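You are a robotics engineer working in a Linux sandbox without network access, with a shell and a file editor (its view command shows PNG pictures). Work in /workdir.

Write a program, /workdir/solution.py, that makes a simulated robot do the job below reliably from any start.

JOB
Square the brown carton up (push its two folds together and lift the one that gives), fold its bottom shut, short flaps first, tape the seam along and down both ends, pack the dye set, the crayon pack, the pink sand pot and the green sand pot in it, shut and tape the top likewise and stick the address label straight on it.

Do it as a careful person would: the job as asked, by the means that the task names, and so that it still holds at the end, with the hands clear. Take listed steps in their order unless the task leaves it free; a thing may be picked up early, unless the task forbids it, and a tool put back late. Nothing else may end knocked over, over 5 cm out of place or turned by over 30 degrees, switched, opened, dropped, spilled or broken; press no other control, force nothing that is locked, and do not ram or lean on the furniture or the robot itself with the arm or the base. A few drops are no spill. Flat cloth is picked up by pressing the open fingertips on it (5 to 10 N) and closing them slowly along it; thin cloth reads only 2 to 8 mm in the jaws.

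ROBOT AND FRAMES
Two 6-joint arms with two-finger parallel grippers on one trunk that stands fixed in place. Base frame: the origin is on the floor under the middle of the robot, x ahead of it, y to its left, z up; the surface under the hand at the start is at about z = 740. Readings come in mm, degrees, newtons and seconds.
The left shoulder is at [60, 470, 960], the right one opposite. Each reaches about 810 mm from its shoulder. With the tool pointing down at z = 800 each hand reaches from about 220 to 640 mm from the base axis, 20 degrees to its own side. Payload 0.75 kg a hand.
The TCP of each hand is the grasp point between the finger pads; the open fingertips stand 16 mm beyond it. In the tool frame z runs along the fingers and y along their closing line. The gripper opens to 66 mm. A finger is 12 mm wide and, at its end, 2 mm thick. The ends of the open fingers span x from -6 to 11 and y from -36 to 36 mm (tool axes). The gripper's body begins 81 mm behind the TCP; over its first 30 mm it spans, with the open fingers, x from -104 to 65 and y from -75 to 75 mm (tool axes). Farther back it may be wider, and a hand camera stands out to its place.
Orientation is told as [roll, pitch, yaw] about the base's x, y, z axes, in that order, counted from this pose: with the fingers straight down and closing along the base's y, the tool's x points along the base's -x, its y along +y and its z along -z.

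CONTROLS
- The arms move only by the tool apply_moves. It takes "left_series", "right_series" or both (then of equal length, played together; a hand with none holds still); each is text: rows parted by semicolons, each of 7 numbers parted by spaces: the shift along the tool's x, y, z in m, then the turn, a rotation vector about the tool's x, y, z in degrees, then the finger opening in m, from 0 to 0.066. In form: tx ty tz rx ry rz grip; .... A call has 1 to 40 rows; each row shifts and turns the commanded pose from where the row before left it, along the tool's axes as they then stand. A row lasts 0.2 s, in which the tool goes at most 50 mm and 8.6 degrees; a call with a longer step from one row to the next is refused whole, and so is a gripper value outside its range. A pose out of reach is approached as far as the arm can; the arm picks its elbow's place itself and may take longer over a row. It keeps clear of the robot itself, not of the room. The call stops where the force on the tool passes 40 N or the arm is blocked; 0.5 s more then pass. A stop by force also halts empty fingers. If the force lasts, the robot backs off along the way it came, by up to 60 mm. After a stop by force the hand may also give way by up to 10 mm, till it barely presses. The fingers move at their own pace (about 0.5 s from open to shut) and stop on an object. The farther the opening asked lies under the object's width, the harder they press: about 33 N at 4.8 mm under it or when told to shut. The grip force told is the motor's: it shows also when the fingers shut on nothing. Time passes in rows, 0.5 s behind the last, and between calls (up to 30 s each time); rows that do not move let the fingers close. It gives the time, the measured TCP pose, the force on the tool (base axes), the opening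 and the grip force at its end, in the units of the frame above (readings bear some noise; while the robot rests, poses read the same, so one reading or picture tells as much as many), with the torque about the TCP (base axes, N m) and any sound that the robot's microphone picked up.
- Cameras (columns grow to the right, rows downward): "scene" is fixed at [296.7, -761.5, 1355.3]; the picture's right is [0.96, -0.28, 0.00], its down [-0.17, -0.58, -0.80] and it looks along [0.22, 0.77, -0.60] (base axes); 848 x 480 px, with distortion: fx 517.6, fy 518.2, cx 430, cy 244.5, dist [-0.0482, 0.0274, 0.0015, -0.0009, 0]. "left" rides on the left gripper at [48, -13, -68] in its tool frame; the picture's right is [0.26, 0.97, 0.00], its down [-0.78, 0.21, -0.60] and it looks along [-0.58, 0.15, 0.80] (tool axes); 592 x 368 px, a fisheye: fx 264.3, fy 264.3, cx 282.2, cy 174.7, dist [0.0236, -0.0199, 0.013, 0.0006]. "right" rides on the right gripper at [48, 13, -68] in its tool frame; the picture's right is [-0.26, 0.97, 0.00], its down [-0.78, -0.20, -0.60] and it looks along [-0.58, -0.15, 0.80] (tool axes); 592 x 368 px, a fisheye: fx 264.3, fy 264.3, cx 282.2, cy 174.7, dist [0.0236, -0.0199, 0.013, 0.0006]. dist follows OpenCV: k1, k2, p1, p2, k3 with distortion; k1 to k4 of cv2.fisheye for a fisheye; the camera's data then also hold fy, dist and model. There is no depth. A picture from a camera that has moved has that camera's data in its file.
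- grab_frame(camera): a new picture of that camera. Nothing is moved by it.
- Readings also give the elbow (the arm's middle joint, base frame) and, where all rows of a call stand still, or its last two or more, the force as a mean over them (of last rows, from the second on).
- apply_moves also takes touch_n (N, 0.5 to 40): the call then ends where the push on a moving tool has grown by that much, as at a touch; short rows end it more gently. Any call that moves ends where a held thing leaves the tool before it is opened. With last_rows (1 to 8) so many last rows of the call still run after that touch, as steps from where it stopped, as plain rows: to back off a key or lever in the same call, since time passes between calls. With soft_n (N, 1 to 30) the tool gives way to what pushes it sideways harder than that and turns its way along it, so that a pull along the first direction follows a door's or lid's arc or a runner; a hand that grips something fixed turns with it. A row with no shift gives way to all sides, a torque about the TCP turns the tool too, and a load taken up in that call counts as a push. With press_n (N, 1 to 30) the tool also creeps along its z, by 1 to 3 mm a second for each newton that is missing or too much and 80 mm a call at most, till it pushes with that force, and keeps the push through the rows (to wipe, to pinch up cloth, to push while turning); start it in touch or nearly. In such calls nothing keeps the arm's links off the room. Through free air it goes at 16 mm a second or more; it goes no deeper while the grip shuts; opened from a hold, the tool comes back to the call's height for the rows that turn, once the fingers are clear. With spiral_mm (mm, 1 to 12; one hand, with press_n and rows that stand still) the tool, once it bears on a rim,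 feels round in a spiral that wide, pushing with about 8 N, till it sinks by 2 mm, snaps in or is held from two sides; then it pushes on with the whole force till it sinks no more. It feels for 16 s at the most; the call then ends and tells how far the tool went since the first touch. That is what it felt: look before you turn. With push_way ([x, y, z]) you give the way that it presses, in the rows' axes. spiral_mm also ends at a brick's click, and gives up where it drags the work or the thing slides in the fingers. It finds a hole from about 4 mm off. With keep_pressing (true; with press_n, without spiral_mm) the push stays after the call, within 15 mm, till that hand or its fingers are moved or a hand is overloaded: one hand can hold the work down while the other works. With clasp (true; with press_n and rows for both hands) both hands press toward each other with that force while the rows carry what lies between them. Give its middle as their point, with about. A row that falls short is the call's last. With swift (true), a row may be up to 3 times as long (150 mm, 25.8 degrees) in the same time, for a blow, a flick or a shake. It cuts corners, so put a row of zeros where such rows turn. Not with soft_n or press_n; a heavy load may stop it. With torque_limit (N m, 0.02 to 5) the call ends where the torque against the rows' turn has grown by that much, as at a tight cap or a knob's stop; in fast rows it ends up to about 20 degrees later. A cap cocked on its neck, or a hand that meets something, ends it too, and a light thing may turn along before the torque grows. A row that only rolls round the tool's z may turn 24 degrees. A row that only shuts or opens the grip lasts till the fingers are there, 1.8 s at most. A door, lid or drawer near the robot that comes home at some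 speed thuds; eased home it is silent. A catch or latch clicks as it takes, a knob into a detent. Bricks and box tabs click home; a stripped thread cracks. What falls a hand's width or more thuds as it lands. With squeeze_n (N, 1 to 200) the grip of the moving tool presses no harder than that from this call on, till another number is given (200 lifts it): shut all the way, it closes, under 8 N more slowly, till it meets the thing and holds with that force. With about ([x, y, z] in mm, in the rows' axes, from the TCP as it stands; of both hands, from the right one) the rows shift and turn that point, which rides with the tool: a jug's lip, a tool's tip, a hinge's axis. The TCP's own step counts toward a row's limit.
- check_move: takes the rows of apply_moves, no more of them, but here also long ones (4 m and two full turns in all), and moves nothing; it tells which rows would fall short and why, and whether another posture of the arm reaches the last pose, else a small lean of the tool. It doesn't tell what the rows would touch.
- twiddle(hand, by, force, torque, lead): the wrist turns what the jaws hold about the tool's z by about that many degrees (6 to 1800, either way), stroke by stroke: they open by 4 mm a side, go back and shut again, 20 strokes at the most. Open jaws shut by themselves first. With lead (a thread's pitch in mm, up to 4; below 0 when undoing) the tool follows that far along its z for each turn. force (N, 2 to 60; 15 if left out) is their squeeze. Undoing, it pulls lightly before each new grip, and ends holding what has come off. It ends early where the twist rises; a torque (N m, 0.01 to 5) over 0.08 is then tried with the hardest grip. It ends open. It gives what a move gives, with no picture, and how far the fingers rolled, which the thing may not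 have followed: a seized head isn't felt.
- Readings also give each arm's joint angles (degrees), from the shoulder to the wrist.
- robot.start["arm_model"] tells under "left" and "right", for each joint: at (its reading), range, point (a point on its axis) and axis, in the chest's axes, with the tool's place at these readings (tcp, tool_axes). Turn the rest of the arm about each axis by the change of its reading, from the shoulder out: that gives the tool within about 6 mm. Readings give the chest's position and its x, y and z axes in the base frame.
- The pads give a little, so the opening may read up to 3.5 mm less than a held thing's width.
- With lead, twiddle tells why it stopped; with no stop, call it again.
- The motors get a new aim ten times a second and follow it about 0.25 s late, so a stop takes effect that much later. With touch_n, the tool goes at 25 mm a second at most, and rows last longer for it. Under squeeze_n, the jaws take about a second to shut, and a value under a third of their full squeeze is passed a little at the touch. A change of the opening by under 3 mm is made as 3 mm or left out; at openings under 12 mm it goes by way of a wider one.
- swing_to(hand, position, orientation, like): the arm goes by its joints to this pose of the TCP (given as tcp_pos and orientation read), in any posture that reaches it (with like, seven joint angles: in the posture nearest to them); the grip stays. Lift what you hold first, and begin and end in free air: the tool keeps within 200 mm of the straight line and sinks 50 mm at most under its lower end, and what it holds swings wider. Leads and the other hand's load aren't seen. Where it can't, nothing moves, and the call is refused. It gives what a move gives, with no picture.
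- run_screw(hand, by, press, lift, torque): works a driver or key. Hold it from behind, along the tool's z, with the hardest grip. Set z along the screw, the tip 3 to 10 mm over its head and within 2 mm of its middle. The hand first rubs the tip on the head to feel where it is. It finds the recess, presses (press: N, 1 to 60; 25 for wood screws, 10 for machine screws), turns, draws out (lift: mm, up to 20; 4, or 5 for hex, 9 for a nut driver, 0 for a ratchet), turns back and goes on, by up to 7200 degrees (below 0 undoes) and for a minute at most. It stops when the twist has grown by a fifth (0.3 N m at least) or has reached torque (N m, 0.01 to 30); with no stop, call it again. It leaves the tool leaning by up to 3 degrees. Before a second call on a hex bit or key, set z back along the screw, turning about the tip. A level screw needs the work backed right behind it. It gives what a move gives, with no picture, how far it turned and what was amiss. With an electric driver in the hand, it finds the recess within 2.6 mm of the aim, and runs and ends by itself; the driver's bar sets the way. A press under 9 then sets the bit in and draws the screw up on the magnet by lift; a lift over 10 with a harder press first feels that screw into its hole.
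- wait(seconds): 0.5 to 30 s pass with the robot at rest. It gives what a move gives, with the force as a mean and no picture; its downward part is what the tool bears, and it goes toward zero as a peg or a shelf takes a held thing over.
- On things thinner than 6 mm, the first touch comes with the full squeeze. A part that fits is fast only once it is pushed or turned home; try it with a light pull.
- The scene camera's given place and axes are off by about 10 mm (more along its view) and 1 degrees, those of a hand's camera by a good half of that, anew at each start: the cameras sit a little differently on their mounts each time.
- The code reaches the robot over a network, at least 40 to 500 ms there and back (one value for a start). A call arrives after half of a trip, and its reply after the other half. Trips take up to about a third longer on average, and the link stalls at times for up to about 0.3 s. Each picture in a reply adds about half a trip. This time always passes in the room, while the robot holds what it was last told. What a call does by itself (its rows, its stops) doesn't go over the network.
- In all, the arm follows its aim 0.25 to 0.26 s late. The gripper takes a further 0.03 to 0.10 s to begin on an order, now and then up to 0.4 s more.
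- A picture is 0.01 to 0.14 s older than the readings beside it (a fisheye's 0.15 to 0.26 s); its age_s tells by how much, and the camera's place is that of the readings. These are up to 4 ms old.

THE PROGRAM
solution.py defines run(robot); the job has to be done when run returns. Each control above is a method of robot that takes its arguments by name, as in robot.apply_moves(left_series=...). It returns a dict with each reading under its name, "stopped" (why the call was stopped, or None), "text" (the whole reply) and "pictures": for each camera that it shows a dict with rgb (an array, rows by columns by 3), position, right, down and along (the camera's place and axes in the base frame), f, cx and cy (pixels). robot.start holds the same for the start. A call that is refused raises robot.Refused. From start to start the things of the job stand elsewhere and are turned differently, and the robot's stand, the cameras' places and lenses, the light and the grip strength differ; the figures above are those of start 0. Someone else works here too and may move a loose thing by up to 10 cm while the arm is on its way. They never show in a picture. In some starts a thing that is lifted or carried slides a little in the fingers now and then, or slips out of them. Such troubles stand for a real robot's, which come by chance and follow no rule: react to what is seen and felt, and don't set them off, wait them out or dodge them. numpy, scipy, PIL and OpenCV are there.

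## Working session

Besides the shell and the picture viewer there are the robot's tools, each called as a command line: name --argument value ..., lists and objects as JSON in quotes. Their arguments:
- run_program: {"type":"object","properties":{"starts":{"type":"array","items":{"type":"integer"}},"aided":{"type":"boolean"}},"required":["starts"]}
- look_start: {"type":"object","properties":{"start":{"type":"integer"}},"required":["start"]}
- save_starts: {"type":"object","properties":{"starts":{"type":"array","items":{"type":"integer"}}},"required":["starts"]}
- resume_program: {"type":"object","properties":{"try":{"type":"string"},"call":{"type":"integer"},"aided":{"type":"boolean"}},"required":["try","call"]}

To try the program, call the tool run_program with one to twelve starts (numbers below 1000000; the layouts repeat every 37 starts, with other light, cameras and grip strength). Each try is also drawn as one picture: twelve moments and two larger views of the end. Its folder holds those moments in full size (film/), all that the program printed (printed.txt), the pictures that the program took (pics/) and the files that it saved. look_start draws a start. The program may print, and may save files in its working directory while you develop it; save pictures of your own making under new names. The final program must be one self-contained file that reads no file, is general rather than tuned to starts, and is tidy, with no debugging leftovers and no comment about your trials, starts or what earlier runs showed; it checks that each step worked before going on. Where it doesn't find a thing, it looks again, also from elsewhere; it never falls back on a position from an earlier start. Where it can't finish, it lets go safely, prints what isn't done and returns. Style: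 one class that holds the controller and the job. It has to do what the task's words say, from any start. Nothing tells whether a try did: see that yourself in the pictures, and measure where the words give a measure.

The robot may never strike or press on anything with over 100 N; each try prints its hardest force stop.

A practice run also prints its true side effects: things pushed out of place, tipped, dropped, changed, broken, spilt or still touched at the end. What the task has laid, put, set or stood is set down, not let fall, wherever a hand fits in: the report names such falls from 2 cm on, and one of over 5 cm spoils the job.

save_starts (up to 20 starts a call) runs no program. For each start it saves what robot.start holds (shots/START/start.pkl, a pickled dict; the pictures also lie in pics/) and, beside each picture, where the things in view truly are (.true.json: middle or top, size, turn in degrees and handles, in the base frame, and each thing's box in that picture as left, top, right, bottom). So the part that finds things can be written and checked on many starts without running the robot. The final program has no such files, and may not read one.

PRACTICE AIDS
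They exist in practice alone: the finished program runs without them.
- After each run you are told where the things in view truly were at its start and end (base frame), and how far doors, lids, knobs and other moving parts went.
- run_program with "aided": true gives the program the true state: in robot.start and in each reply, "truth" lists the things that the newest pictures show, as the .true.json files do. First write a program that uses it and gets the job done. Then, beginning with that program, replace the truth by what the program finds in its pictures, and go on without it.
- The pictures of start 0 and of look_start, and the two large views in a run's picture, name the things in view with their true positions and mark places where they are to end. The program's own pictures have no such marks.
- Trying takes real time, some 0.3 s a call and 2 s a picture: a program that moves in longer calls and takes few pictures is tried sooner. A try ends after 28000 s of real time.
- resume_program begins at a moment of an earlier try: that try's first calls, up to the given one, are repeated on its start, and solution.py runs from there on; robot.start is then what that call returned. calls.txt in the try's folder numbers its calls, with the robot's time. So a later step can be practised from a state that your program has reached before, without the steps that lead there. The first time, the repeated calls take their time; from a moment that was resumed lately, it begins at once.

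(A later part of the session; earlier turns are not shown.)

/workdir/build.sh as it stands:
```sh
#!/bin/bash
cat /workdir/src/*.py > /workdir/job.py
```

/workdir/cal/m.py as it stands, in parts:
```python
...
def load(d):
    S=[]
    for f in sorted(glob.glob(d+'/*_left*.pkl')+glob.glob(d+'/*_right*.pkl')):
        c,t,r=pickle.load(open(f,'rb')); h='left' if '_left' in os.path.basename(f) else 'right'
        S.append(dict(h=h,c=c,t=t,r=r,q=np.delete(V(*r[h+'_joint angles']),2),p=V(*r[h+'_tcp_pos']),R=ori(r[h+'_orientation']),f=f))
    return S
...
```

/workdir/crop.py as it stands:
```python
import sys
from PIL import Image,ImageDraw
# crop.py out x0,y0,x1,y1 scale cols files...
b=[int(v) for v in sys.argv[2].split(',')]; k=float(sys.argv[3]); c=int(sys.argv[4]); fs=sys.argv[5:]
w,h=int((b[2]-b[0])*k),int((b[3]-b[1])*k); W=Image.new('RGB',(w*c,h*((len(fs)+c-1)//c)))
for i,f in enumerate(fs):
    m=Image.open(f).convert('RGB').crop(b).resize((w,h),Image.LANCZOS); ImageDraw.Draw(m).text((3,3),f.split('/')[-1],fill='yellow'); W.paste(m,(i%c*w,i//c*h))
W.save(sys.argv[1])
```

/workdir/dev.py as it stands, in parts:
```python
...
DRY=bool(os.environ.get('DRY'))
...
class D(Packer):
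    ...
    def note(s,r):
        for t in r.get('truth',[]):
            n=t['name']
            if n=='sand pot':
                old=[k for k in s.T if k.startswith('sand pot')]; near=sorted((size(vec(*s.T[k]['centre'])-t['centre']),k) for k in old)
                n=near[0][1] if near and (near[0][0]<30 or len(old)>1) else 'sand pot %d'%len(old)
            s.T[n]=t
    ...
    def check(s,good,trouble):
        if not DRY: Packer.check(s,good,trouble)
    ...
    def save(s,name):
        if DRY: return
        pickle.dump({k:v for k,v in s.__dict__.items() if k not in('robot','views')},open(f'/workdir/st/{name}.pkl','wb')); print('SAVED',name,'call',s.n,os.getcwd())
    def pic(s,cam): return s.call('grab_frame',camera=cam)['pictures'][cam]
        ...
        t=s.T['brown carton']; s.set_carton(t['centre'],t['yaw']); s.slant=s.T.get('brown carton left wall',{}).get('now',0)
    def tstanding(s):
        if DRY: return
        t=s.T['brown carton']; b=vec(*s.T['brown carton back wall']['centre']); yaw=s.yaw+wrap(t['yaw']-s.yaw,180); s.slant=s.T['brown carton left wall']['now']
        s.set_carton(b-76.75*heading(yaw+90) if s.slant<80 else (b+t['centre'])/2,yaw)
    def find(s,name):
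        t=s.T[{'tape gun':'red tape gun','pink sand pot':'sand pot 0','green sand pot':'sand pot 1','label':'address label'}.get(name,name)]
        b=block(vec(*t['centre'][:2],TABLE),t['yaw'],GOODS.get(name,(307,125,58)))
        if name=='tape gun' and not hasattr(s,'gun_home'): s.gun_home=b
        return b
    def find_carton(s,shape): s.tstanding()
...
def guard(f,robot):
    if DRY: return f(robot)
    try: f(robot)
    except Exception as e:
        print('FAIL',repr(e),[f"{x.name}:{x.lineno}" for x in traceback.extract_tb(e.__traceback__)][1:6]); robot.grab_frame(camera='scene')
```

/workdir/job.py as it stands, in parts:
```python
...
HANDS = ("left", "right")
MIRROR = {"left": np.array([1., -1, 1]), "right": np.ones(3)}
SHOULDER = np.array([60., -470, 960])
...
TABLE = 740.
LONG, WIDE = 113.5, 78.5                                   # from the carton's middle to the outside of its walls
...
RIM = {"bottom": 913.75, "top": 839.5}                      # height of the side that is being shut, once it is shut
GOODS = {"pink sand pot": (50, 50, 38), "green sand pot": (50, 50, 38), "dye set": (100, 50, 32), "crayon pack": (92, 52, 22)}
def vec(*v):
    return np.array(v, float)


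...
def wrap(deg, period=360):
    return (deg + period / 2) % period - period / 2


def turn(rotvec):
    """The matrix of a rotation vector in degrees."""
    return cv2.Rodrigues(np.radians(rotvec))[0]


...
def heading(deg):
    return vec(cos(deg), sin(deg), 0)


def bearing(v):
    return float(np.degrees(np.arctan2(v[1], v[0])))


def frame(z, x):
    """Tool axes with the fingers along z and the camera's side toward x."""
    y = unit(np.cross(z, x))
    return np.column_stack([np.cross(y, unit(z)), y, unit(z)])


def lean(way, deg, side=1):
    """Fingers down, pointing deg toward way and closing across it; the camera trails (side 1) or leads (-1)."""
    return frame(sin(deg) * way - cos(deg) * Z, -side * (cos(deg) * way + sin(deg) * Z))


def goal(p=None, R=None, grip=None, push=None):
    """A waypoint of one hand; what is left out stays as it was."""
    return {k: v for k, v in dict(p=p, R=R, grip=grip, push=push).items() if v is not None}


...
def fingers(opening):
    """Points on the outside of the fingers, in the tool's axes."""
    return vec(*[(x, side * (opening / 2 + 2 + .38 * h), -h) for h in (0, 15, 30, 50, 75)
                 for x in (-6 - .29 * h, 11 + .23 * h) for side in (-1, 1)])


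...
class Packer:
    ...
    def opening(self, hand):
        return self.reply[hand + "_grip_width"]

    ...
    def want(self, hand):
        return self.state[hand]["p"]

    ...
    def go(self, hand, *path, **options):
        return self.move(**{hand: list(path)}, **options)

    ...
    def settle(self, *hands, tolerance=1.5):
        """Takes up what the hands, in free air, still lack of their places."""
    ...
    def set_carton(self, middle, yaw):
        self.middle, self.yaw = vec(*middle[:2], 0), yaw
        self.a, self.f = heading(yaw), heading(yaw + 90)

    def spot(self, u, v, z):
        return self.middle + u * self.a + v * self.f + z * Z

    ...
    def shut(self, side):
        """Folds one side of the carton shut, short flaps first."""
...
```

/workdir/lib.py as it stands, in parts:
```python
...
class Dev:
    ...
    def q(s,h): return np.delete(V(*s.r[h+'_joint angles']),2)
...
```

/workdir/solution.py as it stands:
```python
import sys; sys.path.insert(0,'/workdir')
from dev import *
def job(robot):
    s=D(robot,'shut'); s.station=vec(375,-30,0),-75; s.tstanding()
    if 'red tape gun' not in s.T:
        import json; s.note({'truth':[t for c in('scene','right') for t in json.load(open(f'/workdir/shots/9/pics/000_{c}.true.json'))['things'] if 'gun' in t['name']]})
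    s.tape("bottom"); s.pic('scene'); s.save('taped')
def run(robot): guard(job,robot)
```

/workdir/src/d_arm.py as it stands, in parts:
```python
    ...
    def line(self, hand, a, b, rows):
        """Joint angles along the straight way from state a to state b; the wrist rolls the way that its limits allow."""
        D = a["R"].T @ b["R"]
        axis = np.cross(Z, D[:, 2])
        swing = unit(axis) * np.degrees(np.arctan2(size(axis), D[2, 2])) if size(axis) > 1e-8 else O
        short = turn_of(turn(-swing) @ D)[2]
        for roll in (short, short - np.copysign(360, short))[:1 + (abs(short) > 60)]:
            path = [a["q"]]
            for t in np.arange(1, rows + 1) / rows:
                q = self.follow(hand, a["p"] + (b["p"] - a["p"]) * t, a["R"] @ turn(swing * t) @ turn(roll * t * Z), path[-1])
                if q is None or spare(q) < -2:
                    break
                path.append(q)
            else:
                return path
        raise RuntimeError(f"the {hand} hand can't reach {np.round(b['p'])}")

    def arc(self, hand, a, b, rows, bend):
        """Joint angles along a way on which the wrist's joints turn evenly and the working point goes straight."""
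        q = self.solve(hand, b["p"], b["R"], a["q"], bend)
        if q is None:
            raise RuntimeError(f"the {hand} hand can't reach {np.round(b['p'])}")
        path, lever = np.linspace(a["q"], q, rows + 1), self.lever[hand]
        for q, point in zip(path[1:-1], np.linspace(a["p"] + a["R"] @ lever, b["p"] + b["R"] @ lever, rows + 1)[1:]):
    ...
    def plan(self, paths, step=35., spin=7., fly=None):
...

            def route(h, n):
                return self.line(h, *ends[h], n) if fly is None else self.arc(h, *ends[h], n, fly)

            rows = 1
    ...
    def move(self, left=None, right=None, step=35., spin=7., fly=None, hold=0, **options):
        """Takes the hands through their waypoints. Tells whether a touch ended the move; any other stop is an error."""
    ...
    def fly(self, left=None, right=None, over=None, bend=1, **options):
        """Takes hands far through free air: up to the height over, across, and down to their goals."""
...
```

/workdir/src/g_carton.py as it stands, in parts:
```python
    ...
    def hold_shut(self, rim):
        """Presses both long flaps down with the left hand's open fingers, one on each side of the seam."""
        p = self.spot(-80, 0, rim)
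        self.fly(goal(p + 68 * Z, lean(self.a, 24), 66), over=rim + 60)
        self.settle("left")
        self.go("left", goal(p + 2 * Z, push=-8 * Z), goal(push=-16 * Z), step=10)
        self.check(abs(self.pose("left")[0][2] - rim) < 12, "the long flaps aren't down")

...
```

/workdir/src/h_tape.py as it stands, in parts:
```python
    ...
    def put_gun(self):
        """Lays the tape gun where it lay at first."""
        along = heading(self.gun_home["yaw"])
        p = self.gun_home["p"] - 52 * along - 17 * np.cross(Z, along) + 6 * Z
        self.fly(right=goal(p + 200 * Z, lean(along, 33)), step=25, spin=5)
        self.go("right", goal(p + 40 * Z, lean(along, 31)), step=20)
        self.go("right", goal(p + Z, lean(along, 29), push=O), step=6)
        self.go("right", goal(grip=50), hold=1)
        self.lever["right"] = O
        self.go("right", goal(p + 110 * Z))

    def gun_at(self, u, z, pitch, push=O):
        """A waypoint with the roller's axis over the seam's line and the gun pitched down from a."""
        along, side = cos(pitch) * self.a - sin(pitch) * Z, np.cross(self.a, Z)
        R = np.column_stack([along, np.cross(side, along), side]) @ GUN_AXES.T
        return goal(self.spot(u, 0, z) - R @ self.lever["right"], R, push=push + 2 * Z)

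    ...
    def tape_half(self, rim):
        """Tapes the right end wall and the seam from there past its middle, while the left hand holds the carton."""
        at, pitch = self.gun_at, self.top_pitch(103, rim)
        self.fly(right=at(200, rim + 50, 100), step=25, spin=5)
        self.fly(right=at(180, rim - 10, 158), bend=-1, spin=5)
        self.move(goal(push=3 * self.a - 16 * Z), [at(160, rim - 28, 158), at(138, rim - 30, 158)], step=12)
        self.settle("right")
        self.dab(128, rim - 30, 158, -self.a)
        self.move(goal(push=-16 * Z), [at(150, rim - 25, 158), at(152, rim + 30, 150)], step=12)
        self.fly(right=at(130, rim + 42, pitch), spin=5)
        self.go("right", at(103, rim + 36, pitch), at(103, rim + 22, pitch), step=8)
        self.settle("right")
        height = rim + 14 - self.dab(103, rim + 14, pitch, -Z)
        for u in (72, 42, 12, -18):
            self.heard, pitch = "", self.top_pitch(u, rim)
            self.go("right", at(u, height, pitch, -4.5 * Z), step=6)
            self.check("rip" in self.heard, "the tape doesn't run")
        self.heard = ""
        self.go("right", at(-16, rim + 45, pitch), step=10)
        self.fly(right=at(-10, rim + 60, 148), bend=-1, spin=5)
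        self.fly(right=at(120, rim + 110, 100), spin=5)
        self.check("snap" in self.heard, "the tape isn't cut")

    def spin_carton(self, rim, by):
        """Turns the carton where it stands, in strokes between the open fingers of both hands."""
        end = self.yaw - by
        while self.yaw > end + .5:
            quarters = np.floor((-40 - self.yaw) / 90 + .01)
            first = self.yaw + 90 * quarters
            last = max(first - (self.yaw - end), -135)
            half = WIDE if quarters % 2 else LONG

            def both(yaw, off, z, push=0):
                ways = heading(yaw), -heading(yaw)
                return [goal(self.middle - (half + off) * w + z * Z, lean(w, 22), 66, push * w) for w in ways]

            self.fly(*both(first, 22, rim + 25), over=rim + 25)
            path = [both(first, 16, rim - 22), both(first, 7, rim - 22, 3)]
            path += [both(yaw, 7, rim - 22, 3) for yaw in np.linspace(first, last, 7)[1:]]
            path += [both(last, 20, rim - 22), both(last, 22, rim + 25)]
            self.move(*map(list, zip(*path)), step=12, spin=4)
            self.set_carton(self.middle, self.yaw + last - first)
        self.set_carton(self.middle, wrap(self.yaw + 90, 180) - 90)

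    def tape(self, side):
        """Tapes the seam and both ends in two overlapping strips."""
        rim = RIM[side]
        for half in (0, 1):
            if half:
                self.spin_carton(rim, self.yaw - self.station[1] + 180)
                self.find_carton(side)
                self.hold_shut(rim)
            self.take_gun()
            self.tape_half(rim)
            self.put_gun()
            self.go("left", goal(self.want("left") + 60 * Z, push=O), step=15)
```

```bash
cd /workdir; python3 - <<'E'
p='/workdir/src/h_tape.py'; s=open(p).read()
a=s.index("    def spin_carton("); b=s.index("    def tape(")
s=s[:a]+'''    def spin_carton(self, rim, by):
        """Turns the carton clockwise where it stands, in strokes between the open fingers of both hands."""
        def both(yaw, half, z, push=0):
            w = heading(yaw)
            return [goal(self.middle - half * k * w + z * Z, turn(-20 * w) @ lean(k * w, 22), 66, push * k * w) for k in (1, -1)]

        end, path = self.yaw - by, []
        while self.yaw > end + .5:
            quarters = np.floor((-39 - self.yaw) / 90)
            first, half = self.yaw + 90 * quarters, WIDE if quarters % 2 else LONG
            last = max(first - (self.yaw - end), -130)
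            if not path:
                self.fly(*both(first, half + 25, rim + 35), over=rim + 35)
            path = [both(yaw, 135, rim + 35) for yaw in (-100, -70) if path]
            path += [both(first, half + 22, rim + 25), both(first, half + 18, rim - 28), both(first, half + 4, rim - 28, 3)]
            path += [both(yaw, half + 4, rim - 28, 3) for yaw in np.linspace(first, last, 7)[1:]]
            path += [both(last, half + 20, rim - 28), both(last, half + 22, rim + 30)]
            self.move(*map(list, zip(*path)), step=14, spin=4)
            self.set_carton(self.middle, self.yaw + last - first)
        self.set_carton(self.middle, wrap(self.yaw + 90, 180) - 90)

'''+s[b:]
open(p,'w').write(s)
p='/workdir/src/d_arm.py'; s=open(p).read()
s=s.replace('''            def route(h, n):
                return self.line(h, *ends[h], n) if fly is None else self.arc(h, *ends[h], n, fly)
''','''            straight = {h: fly is None and self.steady(self.line(h, *ends[h], 8)) for h in paths}

            def route(h, n):
                return self.line(h, *ends[h], n) if straight[h] else self.arc(h, *ends[h], n, fly or 0)
''')
s=s.replace('''            else:
                return path
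        raise RuntimeError(f"the {hand} hand can't reach {np.round(b['p'])}")

    def arc(''','''            else:
                return path
        return self.arc(hand, a, b, rows, 0)

    def steady(self, path):
        """Whether the wrist keeps away from its straight posture, where its joints would whirl."""
        return min(abs(q[4]) for q in path) > 10

    def arc(''')
open(p,'w').write(s)
E
sed -i 's/s.station=vec(375,-30,0),-75/s.station=vec(375,-30,0),-80/' solution.py; python3 dry.py shut
```

```text
FAIL the left hand can't reach [428.  70. 886.] ['run:8', 'guard:94', 'job:7', 'tape:642']dry ok, time 104.79999999999995
```

```bash
cd /workdir; sed -i 's/turn(-20 \* w) @ lean/turn(20 * w) @ lean/' src/h_tape.py; cat solution.py; python3 dry.py shut
```

```text
import sys; sys.path.insert(0,'/workdir')
from dev import *
def job(robot):
    s=D(robot,'shut'); s.station=vec(375,-30,0),-80; s.tstanding()
    if 'red tape gun' not in s.T:
        import json; s.note({'truth':[t for c in('scene','right') for t in json.load(open(f'/workdir/shots/9/pics/000_{c}.true.json'))['things'] if 'gun' in t['name']]})
    s.tape("bottom"); s.pic('scene'); s.save('taped')
def run(robot): guard(job,robot)dry ok, time 246.9999999999999
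```

resume_program --try "070_start9" --call 83 --aided true

```text
start 9: the program ran to its end; ended at 222 s after 7 calls; force stops 0; side effects: party carton back bottom is still touched; party carton front bottom is still touched; party gun is still touched; picture: runs/071_start9/film.png
truly, at the start (base frame, mm): brown carton middle [437.0, -64.0, 742.0], turned -93.0 degrees; dye set middle [321.0, 134.0, 756.0], turned 102.0 degrees; brown carton inside top [395.0, -62.0, 818.0], turned -93.0 degrees; crayon pack middle [460.0, 193.0, 751.0], turned 107.0 degrees; sand pot middle [335.0, 304.0, 759.0], turned -78.0 degrees; sand pot middle [422.0, 339.0, 759.0], turned -13.0 degrees; address label middle [611.0, 151.0, 815.0], turned -103.0 degrees; brown carton left bottom flap middle [356.0, -25.0, 748.0], turned to 0.0 degrees (shut 90.0, open 0.0); brown carton front bottom flap middle [351.0, -60.0, 742.0], turned to 0.0 degrees (shut 90.0, open 0.0); brown carton left wall middle [439.0, -29.0, 748.0], turned to 2.0 degrees (shut 90.0, open 0.0); brown carton back bottom flap middle [343.0, -209.0, 751.0], turned to 0.0 degrees (shut 90.0, open 0.0); brown carton left top flap middle [521.0, -33.0, 748.0], turned to 0.0 degrees (shut 90.0, open 0.0); brown carton back wall middle [429.0, -214.0, 751.0], turned to 178.0 degrees (shut 90.0, open 0.0); brown carton front top flap middle [523.0, -69.0, 742.0], turned to 0.0 degrees (shut 90.0, open 0.0); brown carton right bottom flap middle [345.0, -245.0, 744.0], turned to -0.0 degrees (shut 90.0, open 0.0); brown carton right wall middle [427.0, -249.0, 744.0], turned to 2.0 degrees (shut 90.0, open 0.0)
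truly, at the end (base frame, mm): brown carton middle [294.0, -52.0, 864.0], turned -67.0 degrees; brown carton inside top [364.0, -22.0, 906.0], turned -67.0 degrees; sand pot middle [335.0, 304.0, 759.0], turned -78.0 degrees; sand pot middle [422.0, 339.0, 759.0], turned -13.0 degrees; address label middle [611.0, 151.0, 815.0], turned -103.0 degrees; brown carton left bottom flap middle [335.0, 43.0, 905.0], turned to 95.1 degrees (shut 90.0, open 0.0); brown carton left wall middle [322.0, 78.0, 864.0], turned to 87.4 degrees (shut 90.0, open 0.0); red tape gun middle [445.0, -491.0, 909.0], turned 11.0 degrees; brown carton front bottom flap middle [329.0, -37.0, 912.0], turned to 90.4 degrees (shut 90.0, open 0.0); brown carton back bottom flap middle [402.0, -13.0, 912.0], turned to 90.4 degrees (shut 90.0, open 0.0); brown carton back wall middle [437.0, 2.0, 864.0], turned to 92.6 degrees (shut 90.0, open 0.0); brown carton left top flap middle [322.0, 78.0, 781.0], turned to -0.1 degrees (shut 90.0, open 0.0); brown carton right bottom flap middle [396.0, -92.0, 905.0], turned to 95.1 degrees (shut 90.0, open 0.0); brown carton back top flap middle [436.0, 2.0, 778.0], turned to 1.8 degrees (shut 90.0, open 0.0); brown carton front top flap middle [294.0, -51.0, 778.0], turned to 1.1 degrees (shut 90.0, open 0.0); brown carton right wall middle [409.0, -128.0, 864.0], turned to 87.4 degrees (shut 90.0, open 0.0)
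truly, parts that move: brown carton left bottom flap turns from 90 (shut) to 0 (open) degrees: 0 at the start, 0 to 157.4 on the way, 95.1 at the end; brown carton front bottom flap turns from 90 (shut) to 0 (open) degrees: 0 at the start, -2.2 to 90.4 on the way, 90.4 at the end; brown carton left wall turns from 90 (shut) to 0 (open) degrees: 2 at the start, 2 to 87.4 on the way, 87.4 at the end; brown carton back bottom flap turns from 90 (shut) to 0 (open) degrees: 0 at the start, -0.6 to 90.5 on the way, 90.4 at the end; brown carton left top flap turns from 90 (shut) to 0 (open) degrees: 0 at the start, -0.1 to 0 on the way, -0.1 at the end; brown carton back wall turns from 90 (shut) to 0 (open) degrees: 178 at the start, 92.6 to 178 on the way, 92.6 at the end; brown carton front top flap turns from 90 (shut) to 0 (open) degrees: 0 at the start, 0 to 2.9 on the way, 1.1 at the end; brown carton right bottom flap turns from 90 (shut) to 0 (open) degrees: -0 at the start, -0 to 155.4 on the way, 95.1 at the end
```

```bash
cd /workdir; bash lg | cut -c1-190
```

```text
[83|209] take_gun:550 r 238,-128,1065 e -0,-0,1 g0 F4  
[84|213] take_gun:550 r 405,-520,814 e -0,0,-2 g50 F2  
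[85|214] take_gun:551 r 406,-520,816 e 0,-0,0 g50 F5  
[86|216] take_gun:552 r 406,-519,748 e 0,2,2 g50 F4  
[87|218] take_gun:553 r 408,-521,749 e 3,-1,3 g22 F3  
[88|221] take_gun:556 r 408,-522,898 e 2,-2,2 g22 F9  roller 539,16,-28 RO 182,-26,2 
FAIL RuntimeError("the right hand can't reach [ 488. -263. 1148.]") ['job:7', 'tape:646', 'tape_half:596', 'fly:383', 'move:306']
```

```bash
cd /workdir; python3 - <<'E'
p='/workdir/src/h_tape.py'; s=open(p).read()
s=s.replace("self.fly(right=at(200, rim + 50, 100), step=25, spin=5)","self.fly(right=at(220, rim + 50, 125), bend=0, step=25, spin=5)")
s=s.replace("self.fly(right=at(120, rim + 110, 100), spin=5)","self.fly(right=at(150, rim + 100, 125), bend=0, spin=5)")
s=s.replace('''            if half:
                self.spin_carton(rim, self.yaw - self.station[1] + 180)
                self.find_carton(side)
                self.hold_shut(rim)
''','''            self.find_carton(side)
            by = self.yaw - self.station[1] + 180 * half
            if by > 8:
                self.spin_carton(rim, by)
                self.find_carton(side)
            self.hold_shut(rim)
''')
s=s.replace("self.fly(right=goal(p + 200 * Z, lean(along, 33)), step=25, spin=5)","self.fly(right=goal(p + 200 * Z, lean(along, 33)), bend=0, step=25, spin=5)")
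open(p,'w').write(s)
p='/workdir/src/g_carton.py'; s=open(p).read()
s=s.replace('''push=O), step=15)
        self.hold_shut(rim)
''','''push=O), step=15)
''')
open(p,'w').write(s)
p='/workdir/dev.py'; s=open(p).read()
s=s.replace("""    def tstanding(s):
        if DRY: return""","""    def tstanding(s,force=False):
        if DRY and not force: return""")
open(p,'w').write(s)
E
cat > solution.py <<'E'
import sys; sys.path.insert(0,'/workdir')
from dev import *
def job(robot):
    s=D(robot,'shut'); s.station=vec(375,-30,0),-82; s.tstanding(True)
    if 'red tape gun' not in s.T:
        import json; s.note({'truth':[t for c in('scene','right') for t in json.load(open(f'/workdir/shots/9/pics/000_{c}.true.json'))['things'] if 'gun' in t['name']]})
    s.go('left',goal(s.want('left')+65*Z,push=O))
    s.tape("bottom"); s.pic('scene'); s.save('taped')
def run(robot): guard(job,robot)
E
python3 dry.py shut
```

```text
dry ok, time 248.39999999999998
```

resume_program --try "070_start9" --call 83 --aided true

```text
start 9: the program ran to its end; ended at 371 s after 62 calls; force stops 0; side effects: party carton right is still touched; party carton back bottom is still touched; party carton front bottom is still touched; party gun is still touched; picture: runs/072_start9/film.png
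truly, at the start (base frame, mm): brown carton middle [437.0, -64.0, 742.0], turned -93.0 degrees; dye set middle [321.0, 134.0, 756.0], turned 102.0 degrees; brown carton inside top [395.0, -62.0, 818.0], turned -93.0 degrees; crayon pack middle [460.0, 193.0, 751.0], turned 107.0 degrees; sand pot middle [335.0, 304.0, 759.0], turned -78.0 degrees; sand pot middle [422.0, 339.0, 759.0], turned -13.0 degrees; address label middle [611.0, 151.0, 815.0], turned -103.0 degrees; brown carton left bottom flap middle [356.0, -25.0, 748.0], turned to 0.0 degrees (shut 90.0, open 0.0); brown carton front bottom flap middle [351.0, -60.0, 742.0], turned to 0.0 degrees (shut 90.0, open 0.0); brown carton left wall middle [439.0, -29.0, 748.0], turned to 2.0 degrees (shut 90.0, open 0.0); brown carton back bottom flap middle [343.0, -209.0, 751.0], turned to 0.0 degrees (shut 90.0, open 0.0); brown carton left top flap middle [521.0, -33.0, 748.0], turned to 0.0 degrees (shut 90.0, open 0.0); brown carton back wall middle [429.0, -214.0, 751.0], turned to 178.0 degrees (shut 90.0, open 0.0); brown carton front top flap middle [523.0, -69.0, 742.0], turned to 0.0 degrees (shut 90.0, open 0.0); brown carton right bottom flap middle [345.0, -245.0, 744.0], turned to -0.0 degrees (shut 90.0, open 0.0); brown carton right wall middle [427.0, -249.0, 744.0], turned to 2.0 degrees (shut 90.0, open 0.0)
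truly, at the end (base frame, mm): brown carton middle [285.0, 25.0, 868.0], turned -177.0 degrees; dye set middle [310.0, 157.0, 756.0], turned 87.0 degrees; brown carton inside top [286.0, -51.0, 910.0], turned -177.0 degrees; crayon pack middle [460.0, 193.0, 751.0], turned 107.0 degrees; sand pot middle [335.0, 304.0, 759.0], turned -78.0 degrees; sand pot middle [422.0, 339.0, 759.0], turned -13.0 degrees; address label middle [611.0, 151.0, 815.0], turned -103.0 degrees; brown carton right bottom flap middle [210.0, -57.0, 904.0], turned to 95.1 degrees (shut 90.0, open 0.0); brown carton right wall middle [174.0, -58.0, 861.0], turned to 87.4 degrees (shut 90.0, open 0.0); red tape gun middle [432.0, -487.0, 911.0], turned 12.0 degrees; brown carton back bottom flap middle [282.0, -90.0, 915.0], turned to 90.4 degrees (shut 90.0, open 0.0); brown carton front bottom flap middle [284.0, -13.0, 915.0], turned to 90.4 degrees (shut 90.0, open 0.0); brown carton back wall middle [287.0, -129.0, 868.0], turned to 92.6 degrees (shut 90.0, open 0.0); brown carton right top flap middle [180.0, -58.0, 778.0], turned to 0.0 degrees (shut 90.0, open 0.0); brown carton left bottom flap middle [357.0, -46.0, 913.0], turned to 95.1 degrees (shut 90.0, open 0.0); brown carton back top flap middle [292.0, -127.0, 782.0], turned to 3.1 degrees (shut 90.0, open 0.0)
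truly, parts that move: brown carton left bottom flap turns from 90 (shut) to 0 (open) degrees: 0 at the start, 0 to 95.1 on the way, 95.1 at the end; brown carton front bottom flap turns from 90 (shut) to 0 (open) degrees: 0 at the start, 0 to 90.4 on the way, 90.4 at the end; brown carton left wall turns from 90 (shut) to 0 (open) degrees: 2 at the start, 2 to 87.4 on the way, 87.4 at the end; brown carton back bottom flap turns from 90 (shut) to 0 (open) degrees: 0 at the start, 0 to 90.5 on the way, 90.4 at the end; brown carton left top flap turns from 90 (shut) to 0 (open) degrees: 0 at the start, -0.2 to 0 on the way, -0.1 at the end; brown carton back wall turns from 90 (shut) to 0 (open) degrees: 178 at the start, 92.6 to 178 on the way, 92.6 at the end; brown carton front top flap turns from 90 (shut) to 0 (open) degrees: 0 at the start, 0 to 18.9 on the way, 4.7 at the end; brown carton right bottom flap turns from 90 (shut) to 0 (open) degrees: -0 at the start, -0 to 95.1 on the way, 95.1 at the end
```

```bash
cd /workdir; bash lg | cut -c1-175
```

```text
[83|210] job:7 l 348,47,982 e 1,1,2 g66 F4   | 366,-22,864 y-68 t90 bbf53 fbf53 lbf95 lw87 rbf95
[84|210] spin_carton:627 l 348,46,984 e 1,-0,3 g66 F4 r 238,-128,1065 e -0,-0,1 g0 F4  
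[85|213] spin_carton:627 l 314,106,950 e -1,-1,1 g66 F7 r 418,-150,949 e -0,-0,0 g66 F5  
[86|218] spin_carton:632 l 347,111,946 e -0,-1,2 g66 F4 r 386,-156,945 e 0,1,1 g66 F3   | 384,-18,864 y-78 t90 bbf53 fbf53 lbf95 lw87 rbf95
[87|218] hold_shut:524 l 349,112,975 e 1,-0,1 g66 F4  
[88|220] hold_shut:524 l 369,60,982 e 1,-1,0 g66 F6  
[89|223] hold_shut:526 l 368,61,916 e 1,1,0 g64 F22   | 386,-18,864 y-79 t90 bbf90 fbf90 lbf95 lw87 rbf95
[90|224] take_gun:549 r 387,-156,947 e 2,1,3 g66 F3  
[91|228] take_gun:549 r 406,-521,815 e 1,-1,-1 g50 F2  
[92|230] take_gun:551 r 408,-519,746 e 3,1,-0 g50 F3  
[93|232] take_gun:552 r 408,-520,746 e 3,0,-0 g22 F7   | 385,-18,864 y-79 t90 bbf90 fbf90 lbf95 lw87 rbf95
[94|235] take_gun:555 r 407,-521,894 e 1,-1,-2 g22 F9  roller 526,106,-24 RO 181,-26,10  | 386,-18,864 y-79 t90 bbf90 fbf90 lbf95 lw87 rbf95
[95|244] tape_half:595 r 469,-397,1082 e -2,0,-2 g22 F8  roller 236,7,49 RO 189,-33,19 
[96|245] tape_half:595 r 477,-363,1101 e -1,1,-2 g22 F9  roller 217,3,55 RO 189,-35,20 
[97|248] tape_half:596 r 480,-376,944 e -1,1,-1 g22 F2  roller 182,0,-10 RO 190,-31,19 
[98|249] tape_half:597 l 368,61,916 e 1,1,0 g65 F21 r 470,-334,923 e -2,3,-1 g22 F10  roller 137,-1,-29 RO 190,-32,20 
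[99|250] tape_half:598 r 474,-339,924 e 2,-3,-0 g22 F10  roller 144,4,-31 RO 190,-32,19 
[100|252] tape_half:598 r 471,-337,923 e -1,-0,-2 g22 F9  roller 142,2,-33 RO 190,-32,18 
[101|253] dab:578 r 470,-326,924 e 0,0,-1 g22 F9  roller 131,1,-31 RO 190,-32,19 
[102|254] dab:578 r 468,-322,923 e -2,2,-1 g22 F10  roller 126,-1,-32 RO 191,-31,20 
[103|255] dab:578 r 468,-322,924 e -2,1,-0 g22 F11  roller 126,-1,-31 RO 190,-32,20 
[104|256] dab:578 r 468,-322,924 e -1,-1,-1 g22 F11  roller 126,2,-31 RO 190,-32,19 rip
[105|259] tape_half:600 l 368,61,916 e 1,1,1 g65 F22 r 474,-342,1011 e 0,1,0 g22 F9  roller 155,4,29 RO 190,-31,19 
[106|263] tape_half:601 r 446,-219,1135 e -2,-0,1 g22 F8  roller 132,-0,49 RO 187,-33,19 
[107|265] tape_half:602 r 440,-193,1116 e -1,-0,2 g22 F2  roller 105,1,29 RO 188,-31,18 
[108|266] tape_half:603 r 442,-192,1115 e 0,0,1 g22 F7  roller 107,2,28 RO 187,-31,19 
[109|268] dab:578 r 441,-193,1107 e -0,-1,0 g22 F2  roller 106,2,21 RO 186,-32,19 
[110|269] dab:578 r 440,-194,1102 e -2,-1,-3 g22 F3  roller 109,-2,13 RO 187,-32,19 
[111|270] dab:578 r 440,-194,1100 e -2,-1,-3 g22 F2  roller 110,-1,11 RO 187,-32,18 rip
[112|272] tape_half:607 r 434,-165,1100 e -1,-3,-3 g22 F6  roller 79,-7,13 RO 186,-34,24 rip
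[113|273] tape_half:607 r 434,-165,1083 e -1,-3,-3 g22 F6  roller 50,-10,11 RO 186,-35,28 rip
[114|275] tape_half:607 r 430,-141,1080 e 0,-2,-2 g22 F5  roller 20,-10,11 RO 187,-35,28 rip
[115|276] tape_half:607 r 424,-111,1080 e 0,-3,-3 g22 F6  roller -10,-10,11 RO 186,-35,28 rip
[116|278] tape_half:610 r 423,-112,1117 e -1,-1,-1 g22 F8  roller -15,-13,53 RO 185,-37,29 
[117|280] tape_half:611 r 438,-181,1046 e -2,1,-1 g22 F2  roller -9,-18,61 RO 190,-36,34 
[118|284] tape_half:612 r 464,-296,1153 e 0,-0,1 g22 F7  roller 152,-7,105 RO 188,-35,29 snap
[119|293] put_gun:561 r 396,-524,946 e 0,-2,-0 g22 F7  roller 521,95,43 RO 181,-24,10 
[120|296] put_gun:562 r 394,-522,785 e -2,-0,-1 g22 F2  roller 519,94,-120 RO 181,-25,15 
[121|298] put_gun:563 r 398,-521,747 e 2,1,0 g22 F7  roller 522,97,-145 RO 179,-27,33 
[122|300] put_gun:564 r 397,-521,747 e 1,1,-0 g50 F1  roller 523,96,-145 RO 180,-27,35 
[123|302] put_gun:566 r 397,-523,858 e 1,-1,2 g50 F4  
[124|304] tape:649 l 370,61,976 e 2,1,-0 g66 F4   | 385,-16,864 y-78 t90 bbf90 fbf90 lbf95 lw87 rbf95
[125|306] spin_carton:627 l 370,61,976 e 2,1,0 g66 F4 r 395,-523,949 e -1,-1,0 g50 F3  
[126|311] spin_carton:627 l 356,119,950 e -0,-1,1 g66 F6 r 413,-152,949 e -1,-1,1 g66 F6  
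[127|318] spin_carton:632 l 473,88,944 e 1,-0,0 g66 F4 r 296,-119,944 e -2,1,-0 g66 F3   | 434,-61,864 y-124 t90 bbf90 fbf90 lbf95 lw87 rbf95
[128|327] spin_carton:632 l 351,55,888 e -2,-5,3 g66 F9 r 430,-79,928 e 13,11,42 g62 F22   | 397,-48,862 y-128 t89 bbf90 fbf90 ftf19 lbf95 lw87 rbf95
[129|333] spin_carton:632 l 449,62,946 e -0,0,2 g66 F4 r 319,-92,945 e -1,1,2 g66 F5   | 326,-46,864 y177 t90 bbf90 fbf90 ftf19 lbf95 lw87 rbf95
[130|342] spin_carton:632 l 339,89,889 e -2,-4,3 g66 F8 r 436,-126,894 e 7,-1,8 g64 F12   | 290,-58,866 y180 t90 bbf90 fbf90 ftf6 lbf95 lw87 rbf95
[131|346] spin_carton:632 l 365,117,945 e -1,-2,1 g66 F4 r 404,-150,946 e 0,-0,2 g66 F4   | 294,-48,864 y-177 t90 bbf90 fbf90 ftf6 lbf95 lw87 rbf95
[132|347] hold_shut:524 l 364,117,976 e -2,-2,3 g66 F3  
[133|351] hold_shut:524 l 212,-55,981 e -2,-2,-0 g66 F10  
[134|352] hold_shut:525 l 214,-51,981 e 1,2,-1 g66 F13  
[135|354] hold_shut:526 l 205,-53,914 e -9,-0,-1 g66 F24   | 288,-52,867 y-177 t90 bbf90 fbf90 ftf5 lbf95 lw87 rbf95
[136|356] take_gun:549 r 405,-149,949 e 1,1,6 g66 F3   | 287,-52,867 y-177 t90 bbf90 fbf90 ftf5 lbf95 lw87 rbf95
[137|360] take_gun:549 r 395,-516,816 e 0,2,-0 g50 F2   | 286,-52,868 y-177 t90 bbf90 fbf90 ftf5 lbf95 lw87 rbf95
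[138|361] take_gun:550 r 392,-518,814 e -2,-0,-2 g50 F2  
[139|362] take_gun:550 r 397,-520,818 e 3,-1,2 g50 F3  
[140|363] take_gun:550 r 393,-519,815 e -2,-0,-1 g50 F5  
[141|365] take_gun:551 r 393,-518,747 e -1,1,1 g50 F5  
[142|367] take_gun:552 r 394,-518,746 e -0,-0,0 g22 F4  
[143|370] take_gun:555 r 394,-519,897 e -1,-1,1 g22 F9  roller 269,-470,-27 RO 184,-27,9 
FAIL RuntimeError("the right hand can't reach [ 651.  -10. 1102.]") ['job:8', 'tape:647', 'tape_half:595', 'fly:383', 'move:306']
```

```bash
cd /workdir; ls runs/072_start9/film runs/072_start9/pics; python3 crop.py /tmp/a.png 220,100,460,330 1.7 3 runs/072_start9/film/0[89]*.png runs/072_start9/film/10*.png
```

```text
runs/072_start9/film:
00_208s.png
01_208s.png
02_220s.png
03_235s.png
04_248s.png
05_263s.png
06_296s.png
07_318s.png
08_342s.png
09_361s.png
10_370s.png
11_371s.png

runs/072_start9/pics:
112_scene.json
112_scene.png
183_scene.json
183_scene.png
```

View /tmp/a.png

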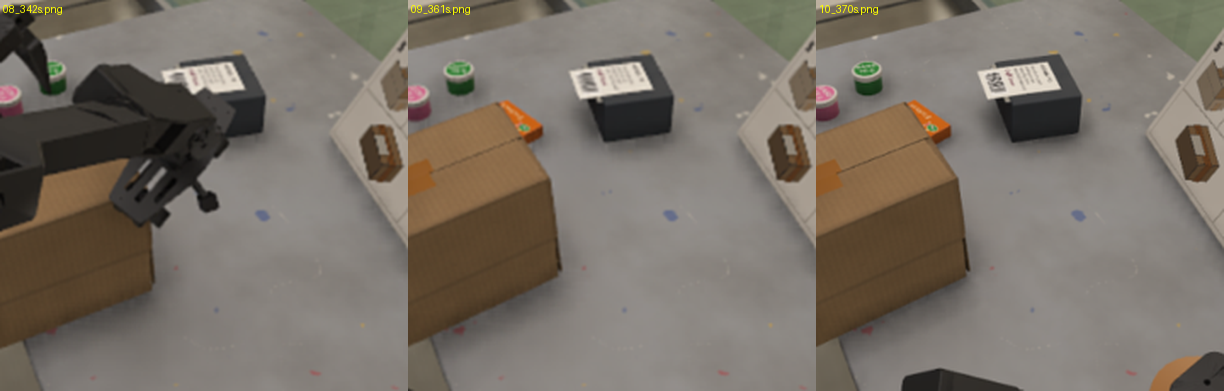

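```bash
cd /workdir; python3 - <<'E'
p='/workdir/src/h_tape.py'; s=open(p).read()
a=s.index("    def spin_carton("); b=s.index("    def tape(")
s=s[:a]+'''    def spin_carton(self, rim, by):
        """Turns the carton clockwise where it stands, in strokes with two opposite corners between the open fingers."""
        def both(yaw, side, off, z, push=0):
            corner = LONG * heading(yaw) + side * WIDE * heading(yaw + 90)
            out = heading(yaw + side * 45)
            return [goal(self.middle + k * (corner + (off - 25) * out) + z * Z, turn(18 * out) @ lean(-k * out, 22), 66, -push * k * out)
                    for k in (-1, 1)]

        end, path = self.yaw - by, []
        while self.yaw > end + .5:
            top, side = max((wrap(self.yaw + 35 * k + 112, 180) - 112, k) for k in (-1, 1))
            first = top - 35 * side
            last = first - min(self.yaw - end, top + 136)
            if not path:
                self.fly(*both(first, side, 25, rim + 35), over=rim + 35)
            path = [both(yaw - 35 * side, side, 30, rim + 35) for yaw in (-100, -70, -45) if path and yaw < top]
            path += [both(first, side, 20, rim + 25), both(first, side, 18, rim - 28), both(first, side, 0, rim - 28, 4)]
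            path += [both(yaw, side, 0, rim - 28, 4) for yaw in np.linspace(first, last, 7)[1:]]
            path += [both(last, side, 18, rim - 28), both(last, side, 22, rim + 30)]
            self.move(*map(list, zip(*path)), step=14, spin=4)
            self.set_carton(self.middle, self.yaw + last - first)
        self.set_carton(self.middle, wrap(self.yaw + 90, 180) - 90)

'''+s[b:]
s=s.replace("def gun_at(self, u, z, pitch, push=O):","def gun_at(self, u, z, pitch, push=O, v=0):").replace("self.spot(u, 0, z) - R @","self.spot(u, v, z) - R @")
s=s.replace("at(u, height, pitch, -4.5 * Z), step=6)","at(u, height, pitch, -4 * Z, 3), step=6)")
open(p,'w').write(s)
E
cat > src/i_pack.py <<'E'

    # ------------------------------------------------------------------ the goods and the label

    def turn_over(self):
        """Clasps the carton by its end walls, rolls it over in the air and sets it on its taped bottom."""
        start, end = 850, RIM["bottom"] + TABLE - 850

        def both(off, z, tilt, roll, push=0):
            ways = self.a, -self.a
            return [goal(self.middle - (LONG + off) * w + z * Z,
                         turn(tilt * np.cross(Z, w)) @ turn(roll * self.a) @ frame(w, Z), 66, push * w) for w in ways]

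        self.fly(*both(45, 900, 35, 0), over=960)
        self.move(*map(list, zip(both(15, start, 24, 0))), step=15)
        self.settle(*HANDS, tolerance=2.5)
        self.move(*map(list, zip(both(2, start, 24, 0, 2), both(2, start, 24, 0, 9))), step=5)
        self.move(*map(list, zip(both(2, start + 30, 16, 0, 9), both(2, 925, 0, 0, 9))), step=10, spin=3)
        self.check(max(map(self.lack, HANDS)) < 20, "the carton isn't between the hands")
        self.move(*map(list, zip(*[both(2, 925, 0, roll, 9) for roll in range(30, 181, 30)])), spin=5)
        self.move(*map(list, zip(both(2, end + 50, 10, 180, 9), both(2, end + 12, 22, 180, 9))), step=12, spin=3)
        self.move(*map(list, zip(both(2, end - 1, 24, 180, 9), both(2, end - 1, 24, 180, 3), both(25, end + 3, 24, 180))), step=5)
        self.move(*both(60, 930, 40, 180))

    def grasp(self, hand, name, way, tilt, shift=0):
        """Takes a thing by its upper sides, leaning toward way, shift ahead of its middle. Gives the fingertips' height over its base."""
        thing = self.things[name]
        height = thing["dims"][2] - (19 if "pot" in name else 15)
        p = thing["p"] + shift * way + height * Z
        self.fly(**{hand: goal(p + 65 * Z, lean(way, tilt), 66)}, over=870)
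        self.settle(hand)
        self.go(hand, goal(p), step=12)
        self.go(hand, goal(grip=thing["dims"][1] - 7), hold=2)
        self.go(hand, goal(p + 50 * Z), step=12)
        self.check(self.holds(hand, name), f"the {name} isn't in the fingers")
        return height

    def holds(self, hand, name):
        return self.opening(hand) > GOODS[name][1] - 5.5

    def pack(self):
        """Packs the goods about the carton's middle, clear of the short flaps' sweep: the boxes below, the pots on the dye set."""
        for name, u, v, base, way, tilt, shift in (("crayon pack", 42, 16, TABLE + 10, 1, 30, 28), ("dye set", -11, 13, TABLE + 6, 1, 27, 28),
                                                   ("pink sand pot", -7, 41, TABLE + 37, 1, 12, 0), ("green sand pot", -7, -17, TABLE + 37, -1, 12, 0)):
            thing = self.things[name] = self.find(name)
            reach = thing["p"] - MIRROR["left"] * SHOULDER
            pick = bearing(reach) if "pot" in name else thing["yaw"] + 180 * (heading(thing["yaw"]) @ reach < 0)
            height = self.grasp("left", name, heading(pick), tilt, shift)
            p = self.spot(u, v + shift, base + height)
            R = turn(-u / 4 * self.f) @ lean(way * self.f, tilt)
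            self.fly(goal(vec(*p[:2], 950), R), over=950)
            self.settle("left")
            self.go("left", goal(p + 40 * Z), step=20)
            self.go("left", goal(p), step=8, hold=1)
            self.go("left", goal(grip=62), hold=1)
            self.go("left", goal(vec(*p[:2], 950)), step=20)
E
cat > solution.py <<'E'
import sys; sys.path.insert(0,'/workdir')
from dev import *
def job(robot):
    s=D(robot,'shut'); s.station=vec(375,-30,0),-82; s.tstanding(True)
    if 'red tape gun' not in s.T:
        import json; s.note({'truth':[t for c in('scene','right') for t in json.load(open(f'/workdir/shots/9/pics/000_{c}.true.json'))['things'] if 'gun' in t['name']]})
    s.go('left',goal(s.want('left')+65*Z,push=O))
    s.tape("bottom"); s.pic('scene'); s.save('taped')
    s.find_carton('bottom'); s.turn_over(); s.pic('scene'); s.find_carton('top'); s.save('turned')
    s.fly(right=goal(vec(380,-300,980),lean(-s.a,20)),over=980)
    s.pack(); s.pic('left'); s.pic('scene'); s.save('packed')
def run(robot): guard(job,robot)
E
Q=1 python3 dry.py shut | grep -v "tape_half\|dab\|_gun\|hold_shut" | cut -c1-130
```

```text
   job:7 4 [ 52  15  86  11  57 -27]
   spin_carton:629 1 [ 52  15  86  11  57 -27] [ 45 -11 107  35  67 -69]
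   spin_carton:629 11 [ 79  22  83 -29  79  60] [  31   44   45   28   91 -130]
   spin_carton:634 20 [ 74  14  96 -30  65  45] [  30   29   73   29   73 -123]
   tape:651 4 [ 49  16  86  15  59 -38]
   spin_carton:629 3 [ 49  16  86  15  59 -38] [-17 -17 132  20  40 -39]
   spin_carton:629 22 [ 74  13  96 -30  66  45] [  30   29   72   28   74 -123]
   spin_carton:634 43 [  37   31   69   24   64 -100] [ 71   2 113 -29  52  29]
   spin_carton:634 71 [  37   22   84   26   59 -104] [ 64   0 115 -28  49  23]
   tape:651 4 [ 49  16  86  15  59 -38]
   turn_over:664 3 [ 49  16  86  15  59 -38] [-17 -18 130  19  43 -38]
   turn_over:664 29 [ 32   9 129  91  39  55] [ 18  18 115  68  61  56]
   turn_over:665 4 [ 34  25 129 118  51  25] [ 19  31 116  85  64  37]
   turn_over:666 1 [ 34  25 129 118  51  25] [ 19  31 116  85  64  37]
   turn_over:666 1 [ 34  25 129 118  51  25] [ 19  31 116  85  64  37]
   turn_over:666 1 [ 34  25 129 118  51  25] [ 19  31 116  85  64  37]
   turn_over:667 5 [ 35  26 127 119  50  26] [ 21  31 115  86  63  38]
   turn_over:668 9 [ 33  27 130 128  75  18] [ 18  33 116  99  85  31]
   turn_over:670 36 [  33   27  130  128   75 -162] [  18   33  116   99   85 -149]
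   turn_over:671 10 [  35   33  126  124   55 -162] [  21   38  114   90   65 -149]
   turn_over:672 10 [  32   33  129  122   55 -163] [  18   38  115   87   64 -150]
   turn_over:673 6 [  32    2  127   72   38 -105] [  17   12  112   59   62 -114]
   job:10 2 [  17    8  108   55   67 -105]
   job:10 6 [ 16  -1 106  21  73 -87]
   grasp:680 1 [  32    2  127   72   38 -105]
   grasp:680 7 [ 28  29 101  39  34 -75]
   grasp:681 1 [ 28  29 101  39  34 -75]
   grasp:682 6 [ 28  38 102  50  28 -87]
   grasp:683 1 [ 28  38 102  50  28 -87]
   grasp:684 5 [ 28  31 102  41  32 -78]
   pack:701 5 [ 28  16  92  26  53 -58]
   pack:701 18 [ 65  50  35 -26  77  77]
   pack:702 1 [ 65  50  35 -26  77  77]
   pack:702 1 [ 65  50  35 -26  77  77]
   pack:702 1 [ 65  50  35 -26  77  77]
   pack:703 8 [ 65  56  53 -31  56  90]
   pack:704 5 [ 65  60  53 -33  53  92]
   pack:705 1 [ 65  60  53 -33  53  92]
   pack:706 10 [ 65  50  35 -26  77  77]
   grasp:680 1 [ 65  50  35 -26  77  77]
   grasp:680 24 [ 44  17 119  40  32 -82]
   grasp:681 1 [ 44  17 119  40  32 -82]
   grasp:681 1 [ 44  17 119  40  32 -82]
   grasp:681 1 [ 44  17 119  40  32 -82]
   grasp:682 6 [ 44  27 120  56  25 -99]
   grasp:683 1 [ 44  27 120  56  25 -99]
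   grasp:684 5 [ 44  19 120  43  30 -85]
   pack:701 5 [ 44   3 110  26  52 -62]
   pack:701 21 [ 64  47  39 -26  88  71]
   pack:702 1 [ 64  47  39 -26  88  71]
   pack:702 1 [ 64  47  39 -26  88  71]
   pack:702 1 [ 64  47  39 -26  88  71]
   pack:703 8 [ 64  53  56 -29  67  81]
   pack:704 5 [ 64  57  56 -30  63  84]
   pack:705 1 [ 64  57  56 -30  63  84]
   pack:706 10 [ 64  47  39 -26  88  71]
   grasp:680 1 [ 64  47  39 -26  88  71]
   grasp:680 15 [ 31   3 135   0  30   0]
   grasp:682 6 [ 31  15 137   0  16   0]
   grasp:683 1 [ 31  15 137   0  16   0]
   grasp:684 5 [ 31   5 136   0  27   0]
   pack:701 5 [ 31 -12 123   0  58   0]
FAIL the left hand can't reach [405. -12. 950.] ['run:12', 'guard:94', 'job:11', 'pack:701']dry ok, time 354.5999999999999
```

```bash
cd /workdir; python3 - <<'E'
p='/workdir/src/i_pack.py'; s=open(p).read()
s=s.replace('''    def turn_over(self):
        """Clasps the carton by its end walls, rolls it over in the air and sets it on its taped bottom."""''','''    def turn_over(self, middle):
        """Clasps the carton by its end walls, rolls it over in the air and sets it on its taped bottom at middle."""''')
s=s.replace('''        self.move(*map(list, zip(both(2, end + 50,''','''        self.set_carton(middle, self.yaw)
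        self.move(*map(list, zip(both(2, 925, 0, 180, 9), both(2, end + 50,''')
s=s.replace("vec(*p[:2], 950), R), over=950)","vec(*p[:2], 943), R), over=943)").replace('goal(vec(*p[:2], 950)), step=20)','goal(vec(*p[:2], 930)), step=20)')
s+='''
    def shove(self, distance):
        """Pushes the packed carton along its seam with the left hand's open fingers."""
        p = self.spot(-LONG - 5, 0, 800)
        self.fly(goal(p - 25 * self.a + 125 * Z, lean(self.a, 28), 66), over=930)
        self.go("left", goal(p - 20 * self.a), step=20)
        self.go("left", goal(p), goal(p + distance * self.a, push=2 * self.a), step=8)
        self.go("left", goal(p + (distance - 25) * self.a, push=O), goal(p + (distance - 30) * self.a + 130 * Z), step=20)
        self.set_carton(self.middle + distance * self.a, self.yaw)
'''
open(p,'w').write(s)
E
cat > solution.py <<'E'
import sys; sys.path.insert(0,'/workdir')
from dev import *
def job(robot):
    s=D(robot,'shut'); s.station=vec(375,-30,0),-82; s.tstanding(True)
    if 'red tape gun' not in s.T:
        import json; s.note({'truth':[t for c in('scene','right') for t in json.load(open(f'/workdir/shots/9/pics/000_{c}.true.json'))['things'] if 'gun' in t['name']]})
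    s.go('left',goal(s.want('left')+65*Z,push=O))
    s.tape("bottom"); s.pic('scene'); s.save('taped')
    s.find_carton('bottom'); s.turn_over(vec(368,20,0)); s.pic('scene'); s.find_carton('top'); s.save('turned')
    s.fly(right=goal(vec(380,-300,980),lean(-s.a,20)),over=980)
    s.pack(); s.pic('left'); s.pic('scene'); s.shove(50); s.find_carton('top'); s.save('packed')
    s.shut('top'); s.save('topshut'); s.tape('top'); s.pic('scene'); s.save('toptaped')
def run(robot): guard(job,robot)
E
python3 dry.py shut | cut -c1-130
```

```text
   pinch:458 6 HANDS NEAR 10 [ 51  14 100  39  45 -70]
   pinch:459 3 HANDS NEAR 10 [ 51  19 105  47  38 -81]
   pinch:460 1 HANDS NEAR 10 [ 51  19 105  47  38 -81]
   fold_long:502 2 HANDS NEAR 10 [ 51  19 105  47  38 -81]
   fold_long:504 1 HANDS NEAR 10 [55 34 59 -9 82 64]
   fold_long:513 15 HANDS NEAR 0 HANDS NEAR 10 [ 45  31  89  21  42 -51] [ 47  29  98  51  38 -88]
   fold_long:515 1 HANDS NEAR 0 [ 47  29  98  51  38 -88]
   fold_long:518 7 HANDS NEAR 0 [ 50  -8 118  38  49 -69]
   spin_carton:634 82 left DECK [  36   29   88   30   50 -111] [ 62   8 122 -35  36  32]dry ok, time 758.0000000000019
```

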